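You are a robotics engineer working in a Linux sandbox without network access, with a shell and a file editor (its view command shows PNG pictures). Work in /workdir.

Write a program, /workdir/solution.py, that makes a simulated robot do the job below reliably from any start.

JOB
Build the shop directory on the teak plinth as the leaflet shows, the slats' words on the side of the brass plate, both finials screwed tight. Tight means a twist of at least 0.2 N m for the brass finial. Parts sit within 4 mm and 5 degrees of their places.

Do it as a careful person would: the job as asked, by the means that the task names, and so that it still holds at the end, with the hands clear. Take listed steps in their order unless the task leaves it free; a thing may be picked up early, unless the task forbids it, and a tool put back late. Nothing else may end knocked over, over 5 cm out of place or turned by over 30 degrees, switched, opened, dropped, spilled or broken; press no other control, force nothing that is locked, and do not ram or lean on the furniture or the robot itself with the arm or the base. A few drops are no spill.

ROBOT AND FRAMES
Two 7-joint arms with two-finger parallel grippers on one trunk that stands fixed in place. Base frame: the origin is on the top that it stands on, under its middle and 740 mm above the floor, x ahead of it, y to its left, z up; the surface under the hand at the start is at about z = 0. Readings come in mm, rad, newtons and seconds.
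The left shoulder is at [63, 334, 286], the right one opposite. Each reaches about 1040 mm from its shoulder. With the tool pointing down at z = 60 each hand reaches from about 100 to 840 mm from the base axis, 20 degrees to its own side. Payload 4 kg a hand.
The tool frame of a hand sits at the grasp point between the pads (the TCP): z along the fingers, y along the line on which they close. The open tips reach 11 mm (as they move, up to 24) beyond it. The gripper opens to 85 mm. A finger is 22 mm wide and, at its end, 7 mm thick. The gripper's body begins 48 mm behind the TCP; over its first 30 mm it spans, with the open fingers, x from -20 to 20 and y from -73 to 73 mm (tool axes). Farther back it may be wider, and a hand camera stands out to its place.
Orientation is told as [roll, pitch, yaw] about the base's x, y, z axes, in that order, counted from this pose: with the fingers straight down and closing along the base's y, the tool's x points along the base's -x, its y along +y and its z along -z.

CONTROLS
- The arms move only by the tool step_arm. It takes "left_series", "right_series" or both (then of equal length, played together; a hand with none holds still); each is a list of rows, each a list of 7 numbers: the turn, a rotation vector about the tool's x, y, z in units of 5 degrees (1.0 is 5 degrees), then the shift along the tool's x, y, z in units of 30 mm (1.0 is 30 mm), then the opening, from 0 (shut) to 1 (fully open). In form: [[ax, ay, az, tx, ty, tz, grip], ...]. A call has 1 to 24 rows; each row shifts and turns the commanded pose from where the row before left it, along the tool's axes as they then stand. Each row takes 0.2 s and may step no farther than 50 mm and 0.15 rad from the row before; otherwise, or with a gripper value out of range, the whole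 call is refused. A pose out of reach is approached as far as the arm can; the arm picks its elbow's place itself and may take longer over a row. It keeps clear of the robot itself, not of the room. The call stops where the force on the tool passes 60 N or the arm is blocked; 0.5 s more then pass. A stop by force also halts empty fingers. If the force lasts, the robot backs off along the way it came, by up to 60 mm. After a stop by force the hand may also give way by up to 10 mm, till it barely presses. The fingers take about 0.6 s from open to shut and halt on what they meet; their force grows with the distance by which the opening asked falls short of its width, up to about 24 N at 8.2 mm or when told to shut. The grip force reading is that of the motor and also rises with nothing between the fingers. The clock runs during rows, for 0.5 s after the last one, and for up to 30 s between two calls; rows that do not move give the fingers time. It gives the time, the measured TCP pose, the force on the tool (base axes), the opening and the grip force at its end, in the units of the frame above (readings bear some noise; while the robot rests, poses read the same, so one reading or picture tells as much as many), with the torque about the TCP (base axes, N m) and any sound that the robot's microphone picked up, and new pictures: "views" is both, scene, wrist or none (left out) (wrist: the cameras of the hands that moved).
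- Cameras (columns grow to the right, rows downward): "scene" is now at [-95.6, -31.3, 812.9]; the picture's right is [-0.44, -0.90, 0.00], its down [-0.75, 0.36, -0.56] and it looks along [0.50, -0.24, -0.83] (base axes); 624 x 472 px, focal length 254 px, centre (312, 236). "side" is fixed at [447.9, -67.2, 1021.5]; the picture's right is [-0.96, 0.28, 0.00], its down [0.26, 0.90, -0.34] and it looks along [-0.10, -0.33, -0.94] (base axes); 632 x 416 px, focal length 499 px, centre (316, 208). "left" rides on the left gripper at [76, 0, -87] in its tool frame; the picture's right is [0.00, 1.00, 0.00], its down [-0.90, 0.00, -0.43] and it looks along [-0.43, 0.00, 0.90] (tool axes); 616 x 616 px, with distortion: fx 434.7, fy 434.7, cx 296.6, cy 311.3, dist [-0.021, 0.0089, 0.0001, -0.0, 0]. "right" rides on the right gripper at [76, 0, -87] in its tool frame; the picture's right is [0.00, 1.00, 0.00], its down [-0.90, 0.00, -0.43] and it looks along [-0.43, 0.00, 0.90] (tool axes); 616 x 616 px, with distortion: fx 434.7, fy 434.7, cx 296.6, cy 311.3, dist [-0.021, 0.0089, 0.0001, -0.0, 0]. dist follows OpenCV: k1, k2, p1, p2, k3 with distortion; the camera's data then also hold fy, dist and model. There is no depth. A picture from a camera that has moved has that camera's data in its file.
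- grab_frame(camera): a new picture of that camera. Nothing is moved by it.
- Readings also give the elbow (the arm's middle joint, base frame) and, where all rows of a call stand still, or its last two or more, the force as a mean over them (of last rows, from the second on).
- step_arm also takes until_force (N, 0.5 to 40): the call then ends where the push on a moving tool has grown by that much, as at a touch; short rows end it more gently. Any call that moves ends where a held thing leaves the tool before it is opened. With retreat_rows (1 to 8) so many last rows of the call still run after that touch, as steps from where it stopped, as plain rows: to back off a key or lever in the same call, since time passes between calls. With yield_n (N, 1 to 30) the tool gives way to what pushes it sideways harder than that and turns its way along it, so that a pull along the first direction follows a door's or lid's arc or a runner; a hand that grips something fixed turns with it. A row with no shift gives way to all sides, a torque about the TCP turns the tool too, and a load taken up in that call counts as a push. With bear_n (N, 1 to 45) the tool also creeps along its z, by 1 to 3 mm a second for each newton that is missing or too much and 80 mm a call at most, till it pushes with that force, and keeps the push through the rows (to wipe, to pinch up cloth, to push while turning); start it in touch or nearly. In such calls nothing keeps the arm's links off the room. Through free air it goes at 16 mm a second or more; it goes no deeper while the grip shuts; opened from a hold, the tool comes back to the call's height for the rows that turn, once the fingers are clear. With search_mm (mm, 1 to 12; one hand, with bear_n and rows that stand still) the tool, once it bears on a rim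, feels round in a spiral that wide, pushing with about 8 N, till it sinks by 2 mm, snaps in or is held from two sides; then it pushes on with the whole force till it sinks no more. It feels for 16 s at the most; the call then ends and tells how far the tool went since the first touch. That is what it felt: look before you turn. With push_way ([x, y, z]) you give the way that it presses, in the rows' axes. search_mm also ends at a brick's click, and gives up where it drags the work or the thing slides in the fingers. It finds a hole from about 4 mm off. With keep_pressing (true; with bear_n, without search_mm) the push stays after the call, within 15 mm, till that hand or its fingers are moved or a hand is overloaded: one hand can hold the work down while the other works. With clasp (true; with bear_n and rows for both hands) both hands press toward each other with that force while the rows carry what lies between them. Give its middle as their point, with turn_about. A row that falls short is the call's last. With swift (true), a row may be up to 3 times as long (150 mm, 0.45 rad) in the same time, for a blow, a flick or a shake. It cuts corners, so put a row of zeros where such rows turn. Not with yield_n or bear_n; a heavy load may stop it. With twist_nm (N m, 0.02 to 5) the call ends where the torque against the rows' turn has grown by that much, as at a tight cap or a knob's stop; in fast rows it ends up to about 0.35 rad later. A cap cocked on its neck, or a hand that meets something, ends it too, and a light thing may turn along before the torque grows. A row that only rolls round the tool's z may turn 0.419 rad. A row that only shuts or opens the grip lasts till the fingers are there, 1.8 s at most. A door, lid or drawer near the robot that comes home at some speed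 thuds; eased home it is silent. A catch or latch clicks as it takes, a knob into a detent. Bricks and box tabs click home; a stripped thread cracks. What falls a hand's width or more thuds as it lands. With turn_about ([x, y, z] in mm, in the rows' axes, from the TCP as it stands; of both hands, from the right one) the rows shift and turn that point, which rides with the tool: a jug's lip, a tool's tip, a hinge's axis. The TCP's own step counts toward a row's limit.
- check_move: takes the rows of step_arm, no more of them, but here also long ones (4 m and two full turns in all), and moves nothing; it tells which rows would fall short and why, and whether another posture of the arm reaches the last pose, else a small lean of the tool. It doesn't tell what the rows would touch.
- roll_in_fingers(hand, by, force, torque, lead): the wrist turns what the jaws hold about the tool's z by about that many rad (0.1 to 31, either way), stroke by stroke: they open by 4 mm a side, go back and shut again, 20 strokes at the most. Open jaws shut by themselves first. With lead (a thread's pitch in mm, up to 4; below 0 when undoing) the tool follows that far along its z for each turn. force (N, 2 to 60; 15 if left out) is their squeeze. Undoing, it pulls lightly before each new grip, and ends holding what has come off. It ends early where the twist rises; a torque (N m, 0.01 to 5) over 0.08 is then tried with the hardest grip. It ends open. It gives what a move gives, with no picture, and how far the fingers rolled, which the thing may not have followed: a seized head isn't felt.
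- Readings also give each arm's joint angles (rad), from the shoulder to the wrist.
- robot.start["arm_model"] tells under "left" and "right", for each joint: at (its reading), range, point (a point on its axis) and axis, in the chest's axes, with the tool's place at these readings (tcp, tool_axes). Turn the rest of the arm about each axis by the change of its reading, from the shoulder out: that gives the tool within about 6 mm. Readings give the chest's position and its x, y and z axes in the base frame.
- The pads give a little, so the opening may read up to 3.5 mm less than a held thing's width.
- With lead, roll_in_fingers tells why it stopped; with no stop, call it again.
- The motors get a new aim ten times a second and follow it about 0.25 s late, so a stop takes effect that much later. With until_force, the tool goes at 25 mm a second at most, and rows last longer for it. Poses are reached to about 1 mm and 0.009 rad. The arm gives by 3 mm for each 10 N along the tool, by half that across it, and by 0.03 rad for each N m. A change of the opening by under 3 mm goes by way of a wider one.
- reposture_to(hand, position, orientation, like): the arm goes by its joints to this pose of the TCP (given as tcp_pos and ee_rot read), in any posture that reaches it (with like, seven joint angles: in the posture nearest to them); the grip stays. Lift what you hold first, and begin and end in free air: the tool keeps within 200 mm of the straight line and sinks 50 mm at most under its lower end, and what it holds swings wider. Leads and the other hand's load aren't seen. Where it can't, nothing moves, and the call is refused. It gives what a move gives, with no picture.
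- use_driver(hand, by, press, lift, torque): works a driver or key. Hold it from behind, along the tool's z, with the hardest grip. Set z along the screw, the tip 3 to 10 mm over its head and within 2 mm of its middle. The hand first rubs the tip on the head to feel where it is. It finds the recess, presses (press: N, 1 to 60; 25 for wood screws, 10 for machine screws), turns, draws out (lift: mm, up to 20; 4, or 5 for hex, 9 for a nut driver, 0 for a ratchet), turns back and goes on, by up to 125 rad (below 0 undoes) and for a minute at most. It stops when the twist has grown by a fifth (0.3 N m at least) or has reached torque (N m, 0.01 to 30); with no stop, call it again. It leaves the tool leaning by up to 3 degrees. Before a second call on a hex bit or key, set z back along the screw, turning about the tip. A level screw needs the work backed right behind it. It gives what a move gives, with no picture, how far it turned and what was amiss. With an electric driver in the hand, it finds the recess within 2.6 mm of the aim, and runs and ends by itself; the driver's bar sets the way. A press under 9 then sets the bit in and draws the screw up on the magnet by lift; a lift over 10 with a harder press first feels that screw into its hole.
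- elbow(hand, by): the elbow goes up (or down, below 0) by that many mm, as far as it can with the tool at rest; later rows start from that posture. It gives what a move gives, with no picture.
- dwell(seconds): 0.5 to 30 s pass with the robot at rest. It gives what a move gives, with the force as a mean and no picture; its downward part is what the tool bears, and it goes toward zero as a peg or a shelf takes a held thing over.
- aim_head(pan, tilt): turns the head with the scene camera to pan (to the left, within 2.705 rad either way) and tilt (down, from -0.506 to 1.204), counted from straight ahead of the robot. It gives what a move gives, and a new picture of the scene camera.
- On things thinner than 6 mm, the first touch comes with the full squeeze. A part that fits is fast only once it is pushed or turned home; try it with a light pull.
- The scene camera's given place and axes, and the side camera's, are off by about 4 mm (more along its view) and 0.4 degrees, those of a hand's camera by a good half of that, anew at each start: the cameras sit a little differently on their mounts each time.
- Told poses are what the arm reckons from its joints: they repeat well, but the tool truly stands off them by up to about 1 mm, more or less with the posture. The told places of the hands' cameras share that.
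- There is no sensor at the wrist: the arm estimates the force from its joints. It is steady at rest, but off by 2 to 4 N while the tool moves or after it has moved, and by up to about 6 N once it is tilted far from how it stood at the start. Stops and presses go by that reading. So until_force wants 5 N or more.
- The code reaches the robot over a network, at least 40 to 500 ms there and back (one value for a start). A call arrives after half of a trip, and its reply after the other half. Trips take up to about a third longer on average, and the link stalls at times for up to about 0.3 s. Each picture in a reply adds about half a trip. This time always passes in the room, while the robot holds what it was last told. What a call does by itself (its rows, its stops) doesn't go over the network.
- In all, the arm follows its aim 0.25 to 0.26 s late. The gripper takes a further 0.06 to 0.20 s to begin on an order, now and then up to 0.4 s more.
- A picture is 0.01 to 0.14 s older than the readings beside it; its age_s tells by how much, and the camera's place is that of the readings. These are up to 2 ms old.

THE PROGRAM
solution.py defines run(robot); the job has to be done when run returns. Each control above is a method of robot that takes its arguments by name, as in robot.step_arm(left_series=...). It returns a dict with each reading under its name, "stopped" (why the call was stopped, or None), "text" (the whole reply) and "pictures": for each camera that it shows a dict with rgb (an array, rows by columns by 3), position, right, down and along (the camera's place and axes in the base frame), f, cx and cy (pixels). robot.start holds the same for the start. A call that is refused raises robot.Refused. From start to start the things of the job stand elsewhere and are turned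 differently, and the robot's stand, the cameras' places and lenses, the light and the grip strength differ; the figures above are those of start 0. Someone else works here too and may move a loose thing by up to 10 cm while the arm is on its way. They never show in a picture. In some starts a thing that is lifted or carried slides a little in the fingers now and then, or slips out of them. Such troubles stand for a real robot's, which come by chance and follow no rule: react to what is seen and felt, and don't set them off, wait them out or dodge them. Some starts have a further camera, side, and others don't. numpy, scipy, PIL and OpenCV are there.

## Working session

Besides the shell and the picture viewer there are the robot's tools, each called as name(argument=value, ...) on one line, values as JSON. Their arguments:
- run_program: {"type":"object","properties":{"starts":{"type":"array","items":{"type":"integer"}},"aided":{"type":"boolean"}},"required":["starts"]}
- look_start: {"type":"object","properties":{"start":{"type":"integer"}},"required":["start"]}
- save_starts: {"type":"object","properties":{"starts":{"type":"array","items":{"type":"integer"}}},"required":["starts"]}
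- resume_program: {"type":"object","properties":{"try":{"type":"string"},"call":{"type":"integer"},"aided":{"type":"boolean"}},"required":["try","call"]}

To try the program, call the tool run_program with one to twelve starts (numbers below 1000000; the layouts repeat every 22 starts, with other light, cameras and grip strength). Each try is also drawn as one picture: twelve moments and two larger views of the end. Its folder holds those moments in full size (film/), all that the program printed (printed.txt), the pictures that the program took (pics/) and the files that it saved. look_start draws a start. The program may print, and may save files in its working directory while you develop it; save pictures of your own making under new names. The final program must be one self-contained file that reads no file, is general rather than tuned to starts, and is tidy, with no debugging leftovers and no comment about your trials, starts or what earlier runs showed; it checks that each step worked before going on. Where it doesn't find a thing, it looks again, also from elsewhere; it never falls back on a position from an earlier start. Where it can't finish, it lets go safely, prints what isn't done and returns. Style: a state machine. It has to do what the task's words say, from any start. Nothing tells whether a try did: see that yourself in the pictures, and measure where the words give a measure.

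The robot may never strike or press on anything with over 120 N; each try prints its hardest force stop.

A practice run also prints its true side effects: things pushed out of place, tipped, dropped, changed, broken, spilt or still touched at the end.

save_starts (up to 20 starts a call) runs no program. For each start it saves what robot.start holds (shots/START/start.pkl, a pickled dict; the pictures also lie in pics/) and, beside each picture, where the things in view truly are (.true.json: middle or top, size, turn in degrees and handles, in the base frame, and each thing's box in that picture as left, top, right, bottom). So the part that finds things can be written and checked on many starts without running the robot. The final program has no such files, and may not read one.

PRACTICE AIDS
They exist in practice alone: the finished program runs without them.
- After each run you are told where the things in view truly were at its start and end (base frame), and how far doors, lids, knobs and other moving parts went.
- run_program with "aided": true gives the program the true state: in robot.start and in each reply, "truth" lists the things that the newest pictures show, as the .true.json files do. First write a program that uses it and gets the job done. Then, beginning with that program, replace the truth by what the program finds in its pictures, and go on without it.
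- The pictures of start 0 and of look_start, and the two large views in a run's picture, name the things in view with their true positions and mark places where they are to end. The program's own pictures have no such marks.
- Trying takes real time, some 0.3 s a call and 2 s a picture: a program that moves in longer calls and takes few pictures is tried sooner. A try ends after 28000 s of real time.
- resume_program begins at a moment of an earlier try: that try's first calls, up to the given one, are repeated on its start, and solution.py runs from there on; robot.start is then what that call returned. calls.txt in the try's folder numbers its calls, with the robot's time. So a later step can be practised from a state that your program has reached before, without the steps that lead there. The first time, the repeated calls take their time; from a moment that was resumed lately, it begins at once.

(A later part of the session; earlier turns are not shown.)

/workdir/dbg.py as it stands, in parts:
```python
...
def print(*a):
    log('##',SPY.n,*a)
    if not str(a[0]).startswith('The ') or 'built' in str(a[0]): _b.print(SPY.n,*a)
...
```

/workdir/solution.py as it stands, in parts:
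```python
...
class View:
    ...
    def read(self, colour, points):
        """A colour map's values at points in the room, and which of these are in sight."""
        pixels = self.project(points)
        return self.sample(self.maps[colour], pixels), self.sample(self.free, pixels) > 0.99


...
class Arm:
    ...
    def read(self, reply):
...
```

```bash
cd /workdir && ls && wc -l src/*.py solution.py
```

```text
__pycache__
base.py
build.sh
calib_fit.py
cases.py
dbg.py
dev.py
ed.py
ex.py
ex_lib.py
ex_railfin.py
ex_slats.py
exlib.py
explore1.py
leafchk.py
lg.sh
mkres.py
mont.py
old
pics
quiet.py
runs
shots
solution.py
src
start0
summ.py
t1.py
t10.py
t11.py
t12.py
t13.py
t14.py
t15.py
t16.py
t17.py
t18.py
t19.py
t2.py
t20.py
t21.py
t3.py
t4.py
t5.py
t6.py
t7.py
t8.py
t9.py
tmp
viz.py
   137 src/a_geom.py
   226 src/b_view.py
    81 src/c_hand.py
   122 src/d_find.py
   454 src/e_parts.py
   112 src/f_room.py
   211 src/g_arm.py
   375 src/h_work.py
   278 src/i_job.py
  2102 solution.py
  4098 total
```

```bash
cd /workdir && cat src/h_work.py
```

```text
# ---------------------------------------------------------------- looking and handling

PARKS = {"left": (-55, 200, 400), "right": (-45, 430, 380)}
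SURVEY_BEARINGS = {"left": (-65,), "right": (60, 22, -16, -55, -95)}
TABLE_MIDDLE, TABLE_RADIUS = vec(280, -330, 0), 680.0
APPROACH, LIFT = 60.0, 40.0
MOST_LEAN = math.radians(55)


def viewpoint(point, side, slant, distance):
    """The tool's pose that shows a point from a side; with a negative slant the hand is on the point's side of it."""
    tool = tool_down((0, 0, 0), side + math.pi * (slant < 0), CAMERA_TILT - slant - 0.1)
    eye = point + distance * (math.sin(abs(slant)) * direction(side) + math.cos(slant) * UP)
    return tool.shifted(eye - tool @ CAMERA_MOUNT.p)


def approach_opening(part, grasp, pose):
    return part.width(grasp) + (18 if pose.tilt < 0.05 else 26)


def loose_grasps(part, relief):
    """All grasps across the part as it lies that leave the hand room, each with a cost and the part's pose."""
    long = np.eye(3)[part.size.argmax()]
    offsets = (0, -20, 20, -42, 42, -56, 56) if part.size.max() > 100 else (0,)
    for pose, axis, sign in itertools.product(part.guises(part.pose), np.flatnonzero(part.size < 50), (1, -1)):
        across, down = sign * np.eye(3)[axis], -pose.R[2]
        if abs(across @ down) > 0.75:
            continue
        for lean, offset, depth in itertools.product((0, -0.35, 0.35, -0.66, 0.66, -0.91, 0.91), offsets, (10, 4, 0)):
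            along = turn(across * lean) @ unit(down - across * (across @ down))
            grasp = Pose(long * offset, np.column_stack([np.cross(across, along), across, along]))
            grasp = grasp.backed(tip_reach(part.width(grasp)) - depth)
            rise = max(0.0, 0.8 - relief.hand_gap(pose @ grasp, part.width(grasp))) / (along @ down)
            grasp = grasp.backed(rise)
            x, _, z = (grasp.inverse() @ part.bulk).T
            bitten = tip_reach(part.width(grasp)) - z[np.abs(x) < 18].min(initial=100)
            fouls = (z < -44) & (np.abs(x) < 26) | (z < -76) & (x > -57) & (x < 104)
            if (rise < 9 and bitten > 3.5 and not fouls.any() and (pose @ grasp).lean < MOST_LEAN
                    and relief.hand_gap(pose @ grasp, approach_opening(part, grasp, pose)) > 0.3
                    and relief.hand_gap((pose @ grasp).backed(APPROACH), FULL_OPENING) > 0):
                yield abs(offset) + 60 * abs(lean) + 3 * (10 - depth + rise), pose, grasp


class Workplace:
    """The two arms at the table, and what they know of it."""

    def __init__(self, robot):
        self.robot = robot
        self.left, self.right = self.arms = Arm(robot, "left"), Arm(robot, "right")
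        self.plinth = Plinth()
        self.rack, self.holder = Thing("slat rack", RACK_SIZE, "pine"), Thing("post holder", HOLDER_SIZE, "pine")
        self.posts = [Post("first post", -1), Post("second post", 1)]
        self.slats = [Slat(colour) for colour in SLAT_ORDER]
        self.rail = Rail()
        self.finials = [Finial("first finial", -1), Finial("second finial", 1)]
        self.parts = [*self.posts, *self.slats, self.rail, *self.finials]
        self.room = Room([self.plinth, self.rack, self.holder, *self.parts])

    # Travelling

    def station(self, arm, degrees, radius, z, lean=0.0):
        bearing = math.radians(degrees)
        return tool_down(at_height(arm.shoulder + radius * direction(bearing), z), bearing, lean)

    def straighten(self, arm):
        if not arm.load and self.room.relief().gap(arm.pose @ hand_points(round(arm.opening)), 12.5) > 15:
            arm.straighten()

    def go(self, arm, goal):
        """Takes a hand to a pose, over all that stands in the way. Returns whether there was such a way."""
        self.straighten(arm)
        route = arm.route(goal, self.room.relief(without=[self.left.load, self.right.load]))
        if route is None or not arm.allows([*route[1::4], goal]):
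            return False
        arm.move(*route[1:], stride=30 if arm.load else 40)
        self.straighten(arm)
        return True

    def travel(self, arm, goal):
        """The same, if need be by drawing the hand back first or by way of its parking place."""
        inward = unit(at_height(arm.shoulder - arm.aim.p, 0))
        detours = [arm.aim.shifted(80 * turn(UP * yaw) @ inward + UP * rise) for rise in (0, 80) for yaw in (0, 1, -1)]
        for stops in (detours, [self.station(arm, *PARKS[arm.side])], []):
            if self.go(arm, goal):
                return
            any(self.go(arm, stop) for stop in stops)
        raise Trouble(f"the {arm.side} arm finds no way to {np.round(goal.p)}")

    def park(self, arm):
        park = self.station(arm, *PARKS[arm.side])
        if norm(arm.pose.p - park.p) > 20:
            self.travel(arm, park)

    def make_way_for(self, arm):
        self.park(self.left if arm is self.right else self.right)

    def nearer_arms(self, point):
        tool = tool_down(at_height(point, max(point[2], 40)), heading(point - self.right.shoulder))
        return [self.right, self.left] if self.right.reaches(tool, 1) or point[1] < -350 else [self.left, self.right]

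    # Looking

    def survey(self):
        """Views of the whole table from high up."""
        views = []
        for arm in self.arms:
            pictures = []
            if arm.mount is not None:
                self.make_way_for(arm)
            arm.set_opening(FULL_OPENING)
            for degrees in SURVEY_BEARINGS[arm.side]:
                if self.go(arm, self.station(arm, degrees, 340, 450, 0.6)):
                    pictures.append(arm.picture())
            if arm.mount is None:
                arm.calibrate(pictures)
            views += [arm.look(picture) for picture in pictures]
            self.park(arm)
        for view in views:
            self.room.absorb(view)
        self.room.outline_table()
        return views

    def look_at(self, thing, point, side, slant, distance, suits):
        """A view of a point from as nearly the given side, slant and distance as can be had, or None.

        suits tells whether a line from the point to the camera will do.
        """
        relief, sights, hand = self.room.relief(), self.room.relief(without=[thing]), hand_points(85)
        arms, refusals = self.nearer_arms(point), 0
        options = itertools.product((0, 1), np.arange(-9, 9) * 0.35, (slant, slant - 0.2, -min(slant, 0.5)),
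                                    (1, 1.25, 1.6))
        for index, aside, tip, scale in sorted(options, key=lambda o: (
                3 * o[0] + abs(o[1]) + 0.5 * (o[2] != slant) + 0.3 * (o[2] < 0) + 1.5 * o[3])):
            arm, tool = arms[index], viewpoint(point, side + aside, tip, scale * distance)
            eye = tool @ CAMERA_MOUNT.p
            if (suits(eye - point) and arm.reaches(tool, 0.5) and arm.leeway(tool) > 50 and refusals < 20
                    and relief.gap(tool @ hand, 17.5) > 20 and sights.in_sight(point, eye)):
                self.make_way_for(arm)
                arm.set_opening(FULL_OPENING)
                if self.go(arm, tool):
                    view = arm.look()
                    self.room.absorb(view)
                    return view
                refusals += 1
        return None

    def close_views(self, thing, pose, aside):
        """Up to two views of a thing, from well apart as seen along its length, turned aside from the usual ones."""
        point, views = thing.focus(pose), []
        along = at_height(pose.R[:, thing.size.argmax()], 0) * (thing.size.max() > 100)
        across = np.eye(3) - np.outer(along, along)

        def suits(sight):
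            return all(angle_between(across @ sight, across @ (view.camera.p - point)) > 0.45 for view in views)

        for side, slant, distance in thing.viewing(pose, heading(point - self.nearer_arms(point)[0].shoulder)):
            views += filter(None, [self.look_at(thing, point, side + aside, slant, distance, suits)])
        return views

    def best_fit(self, views, thing, guess):
        """The merit and the pose of the best fit at a guess or, failing that, around it."""
        fits = [thing.refine(views, guess)]
        if fits[0][0] < thing.sure or norm(fits[0][1].p - guess.p) > 12:
            fits += [thing.refine(views, seed) for seed in candidates(views, thing, guess.p, 170, self.room)[:4]]
        return max((fit for fit in fits if not self.room.taken(thing, fit[1])), key=lambda fit: fit[0],
                   default=(0.0, guess))

    def sight(self, thing, guess):
        """Looks closely for a thing near a guess. Returns the views that showed it, or None."""
        for aside in (0, 0.5, -0.5):
            views = self.close_views(thing, guess, aside)
            merit, pose = self.best_fit(views, thing, guess) if views else (0.0, guess)
            if merit > thing.sure and norm(thing.focus(pose) - thing.focus(guess)) < 50:
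                thing.adopt(pose)
                self.room.explain(thing)
                return views
            if merit < 0.6 * thing.sure:
                break
            guess = pose
        return None

    def locate(self, thing, *guesses):
        """Finds a thing where it is expected, or else anywhere on the table. Returns the views that showed it."""
        def surveyed():
            yield from candidates(self.survey(), thing, TABLE_MIDDLE, TABLE_RADIUS, self.room)[:4]

        for guess in itertools.chain(filter(None, [*guesses, thing.pose]), surveyed()):
            views = self.sight(thing, guess)
            if views:
                return views
        raise Trouble(f"the {thing.name} is nowhere to be seen")

    def store_of(self, part):
        return {Post: self.holder, Slat: self.rack}.get(type(part))

    def take_stock(self, but=None):
        """Surveys the table and notes roughly where each loose thing is."""
        views = self.survey()
        things = [self.rack, self.holder, *(part for part in self.parts if not part.fitted and part is not but)]
        for thing in things:
            thing.pose = None
        for thing in things if self.plinth.pose else [self.plinth, *things]:
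            store = self.store_of(thing)
            area = (store.pose.p, store.size.max() / 2) if store and store.pose else (TABLE_MIDDLE, TABLE_RADIUS)
            for pose in (candidates(views, thing, *area, self.room, thing.rests[:1])
                         or candidates(views, thing, TABLE_MIDDLE, TABLE_RADIUS, self.room))[:1]:
                thing.adopt(pose, self.plinth.pose)
                self.room.explain(thing)

    # Planning

    def fitting_grasps(self, part, pose, relief, spare):
        """The grasps with which the right hand could take the part from a pose to its home, the best first."""
        arm, plans = self.right, []
        for rank, grasp in enumerate(part.grasps if pose.R[2, 2] > 0.985 else []):
            tool = pose @ grasp
            if (all(arm.reaches(way, spare) for way in (tool, tool.backed(APPROACH), tool.shifted(UP * LIFT)))
                    and relief.hand_gap(tool, approach_opening(part, grasp, pose)) > 0.3
                    and relief.hand_gap(tool.backed(APPROACH), FULL_OPENING) > 0):
                homes = [home for home in part.homes() if arm.reaches(self.plinth.pose @ home @ grasp)]
                for home in sorted(homes, key=lambda home: abs(arm.roll(self.plinth.pose @ home @ grasp)))[:1]:
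                    rolls = abs(arm.roll(tool)) + abs(arm.roll(self.plinth.pose @ home @ grasp))
                    plans.append((part.grasp_cost(rank) + 0.2 * rolls, grasp, home))
        return [(grasp, home) for _, grasp, home in sorted(plans, key=lambda plan: plan[0])]

    def plan_fitting(self, part):
        """A grasp and a home pose for fitting the part straight from where it is, or None."""
        self.make_way_for(self.right)
        for grasp, home in self.fitting_grasps(part, part.pose, self.room.relief(without=[part]), 0)[:6]:
            tool, end = part.pose @ grasp, self.plinth.pose @ home @ grasp
            if self.right.allows_tour([tool.backed(APPROACH), tool, tool.shifted(UP * LIFT)],
                                      [Pose(at_height(end.p, max(end.p[2] + 40, 260)), end.R), end]):
                return grasp, home
        return None

    def resting_places(self, arm, part, grasp, ups, relief, start):
        """Where an arm could set down a part that it has by a grasp, with one of the ups pointing up."""
        attitudes = [turn_onto(up, UP) for up in ups if Pose(R=turn_onto(up, UP) @ grasp.R).lean < MOST_LEAN]
        other = self.left if arm is self.right else self.right
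        parked = self.station(other, *PARKS[other.side]).p
        spots = sorted(self.room.open_spots(relief), key=lambda spot: (
            0.3 * norm(spot[0] - start) + 0.2 * norm(spot[0] - self.plinth.pose.p) - 2 * min(spot[1], 110)))
        for (spot, _), attitude in itertools.product(spots, attitudes):
            lowest = (part.resting(spot, 0, attitude) @ grasp @ hand_points(round(part.width(grasp))))[:, 2].min()
            poses = [part.resting(spot, k * math.pi / 8, attitude, max(0.0, 1 - lowest)) for k in range(16)]
            poses = [pose for pose in poses if arm.reaches(pose @ grasp, 1) and relief.gap(pose @ part.bulk, 25) > -1]
            for pose in sorted(poses, key=lambda pose: abs(arm.roll(pose @ grasp))):
                tool = pose @ grasp
                if (norm((spot - parked)[:2]) > 170 and arm.reaches(tool.backed(APPROACH), 1)
                        and min(arm.leeway(tool), arm.leeway(tool.backed(APPROACH))) > 50
                        and relief.gap(tool @ hand_points(50), 25) > -1
                        and relief.gap(tool.backed(APPROACH) @ hand_points(85), 25) > 0
                        and (pose.R[2, 2] < 0.99 or self.fitting_grasps(part, pose, relief, 1))):
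                    yield pose
                    break

    def picks(self, part, relief):
        """The ways in which either arm could pick the part up, the easiest first."""
        options = [(cost + 12 * abs(arm.roll(pose @ grasp)) + 80 * rank
                    + 2 * max(0, 60 - arm.leeway(pose @ grasp)), arm, pose, grasp)
                   for cost, pose, grasp in loose_grasps(part, relief)
                   for rank, arm in enumerate(self.nearer_arms(pose.p))
                   if arm.reaches(pose @ grasp) and arm.reaches((pose @ grasp).backed(APPROACH))]
        return [option[1:] for option in sorted(options, key=lambda option: option[0])]

    @staticmethod
    def setting_down(tool):
        return [tool.shifted(UP * LIFT), tool, tool.backed(APPROACH)]

    def can_pick(self, arm, tool, *then):
        self.make_way_for(arm)
        return arm.allows_tour([tool.backed(APPROACH), tool, tool.shifted(UP * LIFT)], *then)

    # Handling

    def pick(self, arm, part, grasp):
        """Takes a last look from above the part, takes hold of it and lifts it."""
        self.make_way_for(arm)
        arm.set_opening(FULL_OPENING)
        self.travel(arm, (part.pose @ grasp).backed(APPROACH))
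        views = [arm.look()]
        pose = part.polish(views, part.pose) if part.pose.tilt < 0.05 else part.pose
        if norm(pose.p - part.pose.p) > 6 or likeness(views, part, pose) < 0.12:
            raise Trouble(f"the {part.name} is no longer where it was")
        part.pose = pose
        arm.set_opening(approach_opening(part, grasp, pose))
        arm.move((pose @ grasp).backed(30))
        if arm.push(pose @ grasp, force=14, stride=5) > 3:
            raise Trouble(f"the fingers met something on their way to the {part.name}")
        arm.close_on(part, grasp)
        part.handled = True
        self.room.vacate(part)
        arm.move(arm.aim.shifted(UP * LIFT), stride=10)

    def put_down(self, arm, pose):
        part, tool = arm.load, arm.carrying(pose)
        self.travel(arm, tool.shifted(UP * 20))
        arm.push(tool.shifted(-UP), force=12)
        arm.let_go()
        arm.move(arm.aim.backed(APPROACH), stride=12)
        part.pose = part.resting(pose.p, 0, Pose(R=pose.R).levelled().R)

    def set_aside(self, arm):
        """Puts down what an arm holds: upright if it can, else as it is held, and at worst right where it is."""
        part, grasp = arm.load, arm.held.inverse()
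        relief = self.room.relief(without=[part])
        for up in (UP, part.pose.top):
            for pose in itertools.islice(self.resting_places(arm, part, grasp, [up], relief, arm.pose.p), 8):
                if arm.allows_tour(self.setting_down(pose @ grasp)):
                    return self.put_down(arm, pose)
        arm.push(Pose(at_height(arm.aim.p, 20), arm.aim.R), force=8)
        arm.let_go()
        arm.move(arm.aim.backed(APPROACH), stride=12)

    def relay(self, part, ups):
        """Moves a part with one hand so that one of the ups points up. Returns whether there was a way."""
        relief, start, refusals = self.room.relief(without=[part]), part.pose, 0
        for arm, pose, grasp in self.picks(part, relief):
            places = (place for place in self.resting_places(arm, part, grasp, ups, relief, start.p)
                      if norm(place.p - start.p) > 60 or place.R[2] @ start.R[2] < 0.99)
            for place in itertools.islice(places, 4):
                if refusals > 40 or not self.can_pick(arm, pose @ grasp):
                    refusals += 1
                    break
                if self.can_pick(arm, pose @ grasp, self.setting_down(place @ grasp)):
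                    part.pose = pose
                    self.pick(arm, part, grasp)
                    self.put_down(arm, place)
                    return True
                refusals += 1
        return False

    def meetings(self, giver, taker, gives, takes, slat, relief):
        """Poses in the air at which both arms could hold a slat, their hands forming a V."""
        attitude = turn_onto(-unit(gives.R[:, 2] + takes.R[:, 2]), UP)
        options = []
        for place, yaw in itertools.product(box(range(160, 460, 40), range(-260, 60, 40), (110, 170, 230)), range(24)):
            pose = Pose(place, turn(UP * yaw * math.pi / 12) @ attitude)
            hands = (giver, pose @ gives), (taker, pose @ takes)
            apart = unit(giver.wrist(pose @ gives) - taker.wrist(pose @ takes)) @ unit(giver.shoulder - taker.shoulder)
            if apart > 0.5 and relief.gap(pose @ slat.bulk, 25) > 30 and all(
                    arm.reaches(way, 1) and relief.gap(way @ hand_points(50), 25) > 20
                    for arm, tool in hands for way in (tool, tool.backed(APPROACH))):
                rolls = max(abs(arm.roll(tool)) for arm, tool in hands)
                options.append((rolls - 2 * apart + place[2] / 200 + norm(place - slat.pose.p) / 400, pose))
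        return [pose for _, pose in sorted(options, key=lambda option: option[0])]

    def hand_over(self, slat):
        """Stands up a slat that lies on a face, by passing it from hand to hand. Returns whether there was a way."""
        relief = self.room.relief(without=[slat])
        picks = [(arm, grasp) for arm, _, grasp in self.picks(slat, relief)
                 if abs(grasp.R[2, 1]) > 0.9 and abs(grasp.R[1, 2]) > 0.9 and grasp.p[0] * grasp.R[0, 0] > 30]
        for giver, gives in picks[:12]:
            taker = self.left if giver is self.right else self.right
            takes = tool_down((-46 * np.sign(gives.p[0]), 0, 23), math.pi * (gives.p[0] > 0))
            if not self.can_pick(giver, slat.pose @ gives):
                continue
            for meeting in self.meetings(giver, taker, gives, takes, slat, relief)[:30:3]:
                if (self.can_pick(giver, slat.pose @ gives, [meeting @ gives, (meeting @ gives).backed(APPROACH)])
                        and taker.allows_tour([(meeting @ takes).backed(APPROACH), meeting @ takes])):
                    self.pick(giver, slat, gives)
                    self.travel(giver, meeting @ gives)
                    taker.set_opening(46)
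                    self.travel(taker, (meeting @ takes).backed(APPROACH))
                    taker.move(meeting @ takes, stride=8, until_force=14)
                    taker.close_on(slat, takes)
                    giver.let_go()
                    giver.move(giver.aim.backed(APPROACH), stride=12)
                    taker.follow([], 1)
                    self.park(giver)
                    self.set_aside(taker)
                    return True
        return False
```

```bash
cd /workdir && cat src/i_job.py
```

```text
# ---------------------------------------------------------------- the job

MOST_TROUBLES, MOST_REGRASPS = 8, 10
FINIAL_TORQUE, THREAD_LEAD = 0.3, 1.0


class State(enum.Enum):
    TAKE_STOCK, FIND_PLINTH, CHOOSE, LOCATE, PLAN, REGRASP, FIT, SCREW, RECOVER, LEAVE, DONE = range(11)


class Job(Workplace):
    """The state machine: each state's method does one step and returns the next state."""

    def __init__(self, robot):
        super().__init__(robot)
        self.part = self.plan = None
        self.stock_taken = False
        self.troubles = self.regrasps = 0

    def run(self):
        state = State.TAKE_STOCK
        while state is not State.DONE:
            try:
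                state = getattr(self, "on_" + state.name.lower())()
            except (Trouble, self.robot.Refused) as trouble:
                print(f"Trouble: {trouble}.")
                self.troubles += 1
                state = State.RECOVER if self.troubles <= MOST_TROUBLES else State.LEAVE

    def on_take_stock(self):
        self.take_stock(but=self.part)
        self.stock_taken = True
        return State.FIND_PLINTH

    def on_find_plinth(self):
        views = self.locate(self.plinth)
        if not any(part.fitted for part in self.parts):
            front, back = (self.plinth.plate_share(views, side) for side in (-1, 1))
            if abs(front - back) < 0.15:
                raise Trouble("the brass plate does not show")
            if back > front:
                self.plinth.pose = self.plinth.pose @ Pose(R=HALF_TURN)
        self.move_fitted_parts()
        return State.CHOOSE

    def on_choose(self):
        part = next((part for part in self.parts if not part.fitted), None)
        if part is not self.part:
            self.part, self.troubles, self.regrasps = part, 0, 0
            if isinstance(part, Slat) and part.pose:
                part.adopt(part.pose, self.plinth.pose)
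            if part is self.posts[0] and all(post.pose for post in self.posts):
                part.pose, self.posts[1].pose = sorted((post.pose for post in self.posts),
                                                       key=lambda pose: norm(pose.p - self.right.shoulder))
        return State.LOCATE if part else State.LEAVE

    def on_locate(self):
        part, home = self.part, self.plinth.pose @ self.part.home
        by_home = part.pose and 15 < norm(part.pose.p - home.p) and norm((part.pose.p - home.p)[:2]) < 40
        expected = part.pose
        views = self.locate(part, home if by_home else None)
        if expected and self.store_of(part) and not part.handled and norm(part.pose.p - expected.p) > 25:
            return State.TAKE_STOCK
        if part.sits(self.plinth.pose.inverse() @ part.pose):
            part.fitted, part.pose = True, Pose(home.p, part.pose.R)
            print(f"The {part.name} is in place.")
            return State.CHOOSE
        if isinstance(part, Slat):
            part.read = False
            part.read_words(views)
        return State.SCREW if isinstance(part, Finial) and norm(part.pose.p - home.p) < 13 else State.PLAN

    def on_plan(self):
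        part = self.part
        self.plan = self.plan_fitting(part)
        if self.plan and isinstance(part, Slat) and not part.read:
            return State.PLAN if self.read_words(part) else State.REGRASP
        return State.FIT if self.plan else State.REGRASP

    def on_regrasp(self):
        part = self.part
        self.regrasps += 1
        if self.regrasps > MOST_REGRASPS:
            return State.LEAVE
        if not (self.relay(part, [UP]) or isinstance(part, Slat) and self.hand_over(part)
                or self.relay(part, part.halfway_ups) or self.relay(part, [part.pose.top])):
            raise Trouble(f"no hand can get at the {part.name}")
        return State.LOCATE

    def on_fit(self):
        part, (grasp, home) = self.part, self.plan
        self.pick(self.right, part, grasp)
        fit = {Post: self.fit_post, Slat: self.fit_slat, Rail: self.fit_rail, Finial: self.fit_finial}[type(part)]
        return fit(part, home)

    def on_screw(self):
        arm, finial = self.right, self.part
        if not arm.load:
            tool = tool_down(finial.pose.p + finial.grasps[0].p, heading(finial.pose.p - arm.shoulder))
            self.make_way_for(arm)
            self.travel(arm, tool.backed(APPROACH))
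            arm.set_opening(45)
            arm.move(tool, stride=8, until_force=12)
        stud, arm.load, stopped = finial.pose.p, None, None
        for _ in range(6):
            stopped = arm.roll_screw(FINIAL_TORQUE, THREAD_LEAD)
            if stopped:
                break
            arm.move(Pose(at_height(stud, arm.aim.p[2]), arm.aim.R))
        arm.set_opening(45)
        arm.move(arm.aim.backed(APPROACH))
        finial.pose, finial.tight = self.plinth.pose @ finial.home, "torque asked for" in (stopped or "")
        if not finial.tight:
            raise Trouble(f"the {finial.name} did not screw on ({stopped})")
        return State.LOCATE

    def on_recover(self):
        for arm in self.arms:
            self.free_hand(arm)
        return State.FIND_PLINTH if self.stock_taken else State.TAKE_STOCK

    def on_leave(self):
        for step, arm in itertools.product((self.free_hand, self.park), self.arms):
            try:
                step(arm)
            except (Trouble, self.robot.Refused) as trouble:
                print(f"Trouble while leaving: {trouble}.")
        missing = [part.name for part in self.parts if not part.fitted]
        print(f"Not done: {', '.join(missing)}." if missing else "The directory is built.")
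        return State.DONE

    # Steps shared by the states

    def move_fitted_parts(self):
        for part in self.parts:
            if part.fitted:
                part.pose = self.plinth.pose @ part.home

    def free_hand(self, arm):
        """Draws a hand back from whatever it was doing, and puts down what it holds."""
        if arm.load:
            arm.move(arm.aim.shifted(UP * 10), stride=10)
            self.set_aside(arm)
        elif self.room.relief().gap(arm.pose @ hand_points(85), 17.5) < 20:
            arm.set_opening(min(max(arm.opening, 20), FULL_OPENING))
            arm.move(arm.aim.backed(40), stride=12)

    def read_words(self, slat):
        """Looks at a slat's faces until one shows its words. Returns whether one did."""
        for _ in range(2):
            front = -slat.pose.R[:, 1]
            view = self.look_at(slat, slat.pose.p, heading(front), 0.9, 220, lambda sight: slat.legible(sight, front))
            if view:
                slat.pose = slat.polish([view], slat.pose)
                slat.read_words([view])
            if slat.read or not view:
                break
        return slat.read

    def measure_load(self, views):
        """Corrects how the right hand is believed to hold its load, and leaves the load out of the views."""
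        arm = self.right
        held, share = arm.load.in_hand([view.from_tool() for view in views], arm.held)
        if share < 0.4:
            raise Trouble(f"the {arm.load.name} does not sit in the fingers as it should")
        arm.held = held
        for view in views:
            view.hide(view.tool @ held @ corners(arm.load.size + 2))
        return share

    def measure_plinth(self, views):
        pose, share = fit_edges(views, self.plinth.edges(None), self.plinth.pose, (2, 2, 0.5, 0, 0, 0.01))
        if share < 0.3:
            raise Trouble("the plinth is no longer where it was")
        self.plinth.pose = pose

    def measure_frame(self, view, part, edges):
        """The plinth's pose, shifted so that a fitted part is where the right hand's camera shows it."""
        expected = self.plinth.pose @ part.home
        seen, share = fit_edges([view], edges, expected, (2, 2, 0.3, 0, 0, 0.003), (8, 5, 3, 2, 2))
        if share < 0.45:
            raise Trouble(f"the {part.name} is no longer where it was")
        return self.plinth.pose.shifted(seen.p - expected.p)

    def let_go_at_home(self, part, home, clear):
        arm = self.right
        arm.let_go()
        part.pose = self.plinth.pose @ home
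        arm.move(Pose(at_height(arm.aim.p, clear), arm.aim.R), stride=15)
        return State.LOCATE

    def fit_post(self, post, home):
        arm = self.right
        for ahead, aside in ((0, 0), (0, 0), (2.5, 0), (-2.5, 0), (0, 2), (0, -2)):
            hover = arm.carrying(self.plinth.pose @ home).shifted(UP * (SOCKET_DEPTH + 22))
            to_camera, views = unit(at_height(hover.R[:, 0], 0)), []
            self.travel(arm, hover.shifted(-12 * to_camera))
            for shift in (-12, -5, 2):
                arm.move(hover.shifted(shift * to_camera), stride=8)
                views.append(arm.look())
            self.measure_load(views)
            self.measure_plinth(views)
            seat = arm.carrying(self.plinth.pose @ home).shifted(0.5 * to_camera)
            mouth = seat.shifted(UP * (SOCKET_DEPTH + 3) + ahead * to_camera + aside * hover.R[:, 1])
            arm.move(mouth, stride=8)
            if arm.push(mouth.shifted(-UP * 10), force=8, stride=1.5) < 1.5:
                if arm.push(seat.shifted(-UP * 5), force=12) < 11:
                    return self.let_go_at_home(post, home, 255)
            arm.move(Pose(at_height(arm.aim.p, hover.p[2]), arm.aim.R), stride=8)
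        raise Trouble(f"the {post.name} does not go into its socket")

    def fit_slat(self, slat, home):
        """Puts the end away from the camera in first and eases that post aside, which makes room for the other."""
        arm = self.right
        side = np.sign(arm.held.inverse().p[0])
        mouth = Pose((0, 0, FRAME_TOP + SLAT_SIZE[2] / 2))
        self.travel(arm, arm.carrying(self.plinth.pose @ mouth.shifted(UP * 32)))
        view = arm.look()
        self.measure_load([view])
        if arm.carrying(self.plinth.pose @ home).lean > 0.2:
            raise Trouble(f"the {slat.name} has swung in the fingers")
        frame = self.measure_frame(view, self.posts[int(side > 0)], POST_TOP_EDGES)

        def tool(x, z, pitch=0.0):
            first_end = vec(-side * SLAT_SIZE[0] / 2, 0, FRAME_TOP)
            pose = mouth.turned([0, -side * pitch, 0], first_end).shifted(vec(side * x, 0, z))
            return arm.carrying(frame @ pose)

        arm.move(tool(2.5, 26, 0.07), tool(2.5, 4, 0.07), stride=8)
        arm.move(tool(2.5, -5, 0.07), tool(-1.8, -5, 0.07), tool(-1.8, -5), tool(0, -8), stride=2)
        seat = arm.carrying(frame @ home)
        if arm.push(tool(0, -20), force=10) > 3 or arm.push(
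                Pose(at_height(seat.p, max(seat.p[2] - 1, 112)), seat.R), force=12, stride=5) > 6:
            arm.move(Pose(at_height(arm.aim.p, 270), arm.aim.R), stride=8)
            raise Trouble(f"the {slat.name} does not go into the grooves")
        return self.let_go_at_home(slat, home, 270)

    def fit_rail(self, rail, home):
        arm = self.right
        for miss in ((0, 0, 0), (0, 0, 0), (0, 0, 0.01), (0, 0, -0.01), (1.2, 0, 0), (-1.2, 0, 0)):
            above = arm.carrying(self.plinth.pose @ home).shifted(UP * (STUD_LENGTH + 20))
            near = self.posts[int((self.plinth.pose.inverse() @ above).R[0, 0] > 0)]
            self.travel(arm, above.shifted(75 * above.R[:, 1]))
            arm.look()
            arm.move(above.shifted(40 * above.R[:, 1]))
            view = arm.look()
            self.measure_load([view])
            frame = self.measure_frame(view, near, POST_TOP_EDGES)
            seat = arm.carrying(frame.turned(UP * miss[2], frame @ near.home.p).shifted(miss[0] * frame.R[:, 0]) @ home)
            tips = seat.shifted(UP * (STUD_LENGTH + 3))
            arm.move(tips.shifted(UP * 10), tips, stride=10)
            if arm.push(tips.shifted(-UP * 10), force=8, stride=2) < 2:
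                if arm.push(seat.shifted(-UP * 3), force=10) < 6:
                    return self.let_go_at_home(rail, home, 290)
            arm.move(Pose(at_height(arm.aim.p, above.p[2]), arm.aim.R), stride=8)
        raise Trouble("the top rail does not go over the studs")

    def fit_finial(self, finial, home):
        """Sets it on its stud, over which it sinks a little before the thread takes."""
        arm = self.right
        for miss in ((0, 0), (0, 0), (1.2, 0), (-1.2, 0), (0, 1.2), (0, -1.2)):
            hover = arm.carrying(self.plinth.pose @ home).shifted(UP * 30)
            self.travel(arm, hover.shifted(-25 * hover.R[:, 0]))
            view = arm.look()
            self.measure_load([view])
            frame = self.measure_frame(view, self.rail, self.rail.held_edges)
            tip = arm.carrying(frame @ home).shifted(UP * (STUD_LENGTH - RAIL_SIZE[2]) + hover.R @ [*miss, 0])
            arm.move(tip.shifted(UP * 8), tip.shifted(UP * 2), stride=8)
            if arm.push(tip.shifted(-UP * 8), force=6, stride=1.5) < 6.3:
                return State.SCREW
            arm.move(tip.shifted(UP * 20), stride=8)
        raise Trouble(f"the {finial.name} does not go onto its stud")


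def run(robot):
    Job(robot).run()
```

```bash
cd /workdir && cat build.sh dbg.py lg.sh && sh build.sh && python -c "import ast;ast.parse(open('solution.py').read());print('ok')" && python -m pyflakes solution.py 2>&1 | head -20
```

```text
# usage: build.sh [extra files...]
cat src/*.py dbg.py "$@" > solution.py; python -m py_compile solution.py

# ======== development harness (not part of the final program)
import pickle,time,traceback,builtins as _b
np.set_printoptions(precision=1,suppress=True,linewidth=200)
_log=open('log.txt','w')
def log(*a): _b.print(*a,file=_log,flush=True)
def print(*a):
    log('##',SPY.n,*a)
    if not str(a[0]).startswith('The ') or 'built' in str(a[0]): _b.print(SPY.n,*a)
def show(P): return 'None' if P is None else '%s y%.1f t%.1f %s'%(P.p,math.degrees(P.yaw),math.degrees(P.tilt),''.join('%s%s'%('+' if v>0 else '-',c) for v,c in zip(P.top,'xyz') if v))
class Spy:
    def __init__(s,robot):
        s.r=robot;s.start=robot.start;s.Refused=robot.Refused;s.n=0;s.T=[];s.last=robot.start;s.pics=0
    def __getattr__(s,k):
        f=getattr(s.r,k)
        def g(**a):
            s.n+=1
            try: r=f(**a)
            except s.Refused as e: log('   REFUSED',s.n,k,str(e)[:300]);raise
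            if k=='check_move':
                if 'would fall short' in r['text']: log('   no',s.n,r['text'][:170])
                return r
            s.last=r if "time_s" in r else s.last
            if k=='grab_frame': s.T=r.get('truth') or []
            else:
                for line in r['text'].split('\n'):
                    if not line.startswith(('time_s','left_','right_','left joints','right joints','chest','head','stopped in row','stops so far','hardest')): log('   TEXT',s.n,line[:160])
                for arm in JOB.arms:
                    if arm.side+'_series' in a or a.get('hand')==arm.side:
                        e=np.array(r[arm.side+'_elbow']);P=Pose(r[arm.side+'_tcp_pos'],Rotation.from_euler('xyz',r[arm.side+'_ee_rot']).as_matrix()@TOOL_DOWN)
                        w=unit(arm.wrist(P)-arm.shoulder);n=unit(np.cross(UP,w));d=e-arm.shoulder
                        log('   el',s.n,k[:4],arm.side,'tcp',np.round(P.p),'roll%.0f'%math.degrees(arm.roll(P)),'elbow',np.round(e),'swivel %.0f'%math.degrees(math.atan2(d@n,d@np.cross(w,n))),np.round(np.degrees(r[arm.side+'_joint angles'])))
                if r['stopped']: log('   STOP',s.n,r['stopped'][:90])
            return r
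        return g
SAVED=[]
def keep(v,**k):
    SAVED.append(dict(jpg=cv2.imencode('.png',v.rgb.astype(np.uint8))[1],cam=(v.camera.p,v.camera.R),tool=(v.tool.p,v.tool.R),focal=v.focal,centre=v.centre,dist=v.dist,table_hue=v.table_hue,n=SPY.n,truth=SPY.T,**k));v.id=len(SAVED)-1
    with open('views.pkl','ab') as f: pickle.dump(SAVED[-1],f)
    SAVED[-1]=None
def trace(cls,name,before=None,after=None):
    f=getattr(cls,name)
    def g(self,*a,**k):
        if before: before(self,*a,**k)
        r=f(self,*a,**k)
        if after: after(r,self,*a,**k)
        return r
    setattr(cls,name,g)
PP=lambda P:None if P is None else (P.p,P.R)
def _look(v,arm,*a):
    keep(v,side=arm.side,opening=arm.opening,load=arm.load and arm.load.name,held=PP(arm.held),state=JOB.state,part=JOB.part and JOB.part.name,things={t.name:PP(t.pose) for t in JOB.room.things})
    log('   view',v.id,'call',SPY.n,arm.side,arm.pose.p,'lean%.0f roll%.0f'%(math.degrees(arm.pose.lean),math.degrees(arm.roll(arm.pose))))
trace(Arm,'look',after=_look)
def snapshot(job):
    d=dict(things={t.name:(PP(t.pose),getattr(t,'fitted',0),getattr(t,'read',0),getattr(t,'handled',0),getattr(t,'tight',0)) for t in job.room.things},room={k:getattr(job.room,k) for k in('bound','claims','table','air')},
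      arms={a.side:dict(mount=PP(a.mount),hue=a.table_hue,grip=a.grip,load=a.load and a.load.name,held=PP(a.held),ho=a.held_opening,aim=PP(a.aim),shoulder=a.shoulder) for a in job.arms},part=job.part and job.part.name,n=SPY.n,state=job.state)
    d['room']['bound']=d['room']['bound'].astype(np.uint16)
    import zlib
    with open('snaps.pkl','ab') as f: pickle.dump(zlib.compress(pickle.dumps(d)),f)
for _s in State:
    if _s.name!='DONE':
        def _st(job,n=_s.name):
            job.state=n;log('== %s call %d t=%.0f cpu=%.0f %s'%(n,SPY.n,SPY.last['time_s'],time.process_time(),job.part.name if job.part else ''))
            if n in('LOCATE','RECOVER','FIND_PLINTH','REGRASP','PLAN'): snapshot(job)
        trace(Job,'on_'+_s.name.lower(),_st)
def _truth(P,th):
    p=P@(UP*11.5) if isinstance(th,Post) else P.p
    t=min([t for t in SPY.T if th.name.split()[-1] in t['name'] and 'holder' not in t['name']],key=lambda t:norm(np.array(t['centre'])-p),default=None)
    return '' if t is None else 'TRUE d%s y%.0f t%s'%(p-t['centre'],t['yaw'],t.get('tilt'))
trace(Workplace,'best_fit',after=lambda r,s,views,t,g:log('  fit',t.name,show(r[1]),'m%.2f'%r[0],'from',show(g),_truth(r[1],t)))
trace(Workplace,'take_stock',after=lambda r,s,**k:[log('  stock',t.name,show(t.pose)) for t in s.room.things])
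trace(Workplace,'survey',lambda s:log('  SURVEY'))
trace(Workplace,'pick',lambda s,a,p,g:log('  pick',a.side,p.name,'grasp',g.p,'lean%.0f'%math.degrees((p.pose@g).lean)),lambda r,s,a,p,g:log('  picked',SPY.n,a.opening))
trace(Workplace,'put_down',lambda s,a,P:log('  put',a.side,show(P),'lean%.0f'%math.degrees(a.carrying(P).lean)))
trace(Arm,'push',after=lambda r,a,g,**k:log('   push',SPY.n,a.pose.p,'short %.1f'%r,'F',np.array(SPY.last[a.side+'_contact_force'])))
def _ml(s,v): s._h=s.right.held
trace(Job,'measure_load',_ml,lambda r,s,v:log('   load share %.2f'%r,'d',(s._h.inverse()@s.right.held).p,np.degrees(rotvec_of(s._h.R.T@s.right.held.R))))
trace(Slat,'read_words',after=lambda r,s,v:log('   read',s.name,s.read,show(s.pose)))
trace(Arm,'roll_screw',after=lambda r,a,*k:log('   rolled',SPY.n,a.pose.p,a.opening,np.array(SPY.last['right_wrist_torque'])))
trace(Job,'measure_frame',after=lambda r,s,v,p,e:log('   frame d',s.plinth.pose.R.T@(r.p-s.plinth.pose.p)))
trace(Job,'measure_plinth',after=lambda r,s,v:log('   plinth',show(s.plinth.pose)))
def restore(job,d):
    P=lambda x:None if x is None else Pose(*x)
    by={t.name:t for t in job.room.things}
    for k,(p,f,r,*e) in d['things'].items(): by[k].pose,by[k].fitted,by[k].read,by[k].handled,by[k].tight=P(p),f,r,*(e or (1,0))
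    for k,v in d['room'].items(): setattr(job.room,k,v)
    job.room.bound=job.room.bound.astype(np.float32)
    if 'explained' in d['room']: job.room.claims={'old':d['room']['explained']}
    for a in job.arms:
        e=d['arms'][a.side];a.mount,a.table_hue,a.grip,a.load,a.held,a.held_opening,a.aim,a.shoulder=P(e['mount']),e['hue'],e['grip'],by.get(e['load']),P(e['held']),e['ho'],P(e['aim']),e['shoulder']
    job.part=by.get(d['part']);job.stock_taken=True;SPY.n=d['n']
RESUME=None
def experiment(job): pass
def run(robot):
    global SPY,JOB
    if RESUME and 'arm_model' not in robot.start: robot.start.update({'arm_model':{s:{'point':[0,[0,0,0]]} for s in('left','right')}})
    SPY=Spy(robot);JOB=Job(SPY);JOB.state=''
    try:
        if RESUME and robot.start['time_s']>0:
            import zlib,base64
            d=pickle.loads(zlib.decompress(base64.b64decode(RESUME)));restore(JOB,d)
            JOB.on_take_stock=lambda:experiment(JOB) or State[d['state']]
        JOB.run()
    except Exception:
        log(traceback.format_exc());_b.print(traceback.format_exc()[-600:])
    log('END call',SPY.n,'t',SPY.last['time_s'],'cpu',time.process_time())
# usage: lg.sh RUN FROM_CALL TO_CALL
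python - "$@" <<'P'
import sys,re,glob
f=sorted(glob.glob('runs/%s*'%sys.argv[1]))[0];a,b=int(sys.argv[2]),int(sys.argv[3]);n=0;no=0
for l in open(f+'/log.txt'):
    m=re.match(r'== \w+ call (\d+)',l)
    if m: n=int(m.group(1))
    if a<=n<b:
        if l.startswith('   no '):
            no+=1
            if no>1: continue
            l=re.sub(r'nothing was moved|would fall short','',l)
        else:
            if no>1: print('   (%d no)'%no)
            no=0
        if l.startswith('   el ') and len(sys.argv)<5: continue
        if l.startswith('   STOP') and 'changed by as much' in l or l.startswith('== CHOOSE'): continue
        print(l.rstrip()[:175])
P
ok
python3.13: No module named pyflakes
```

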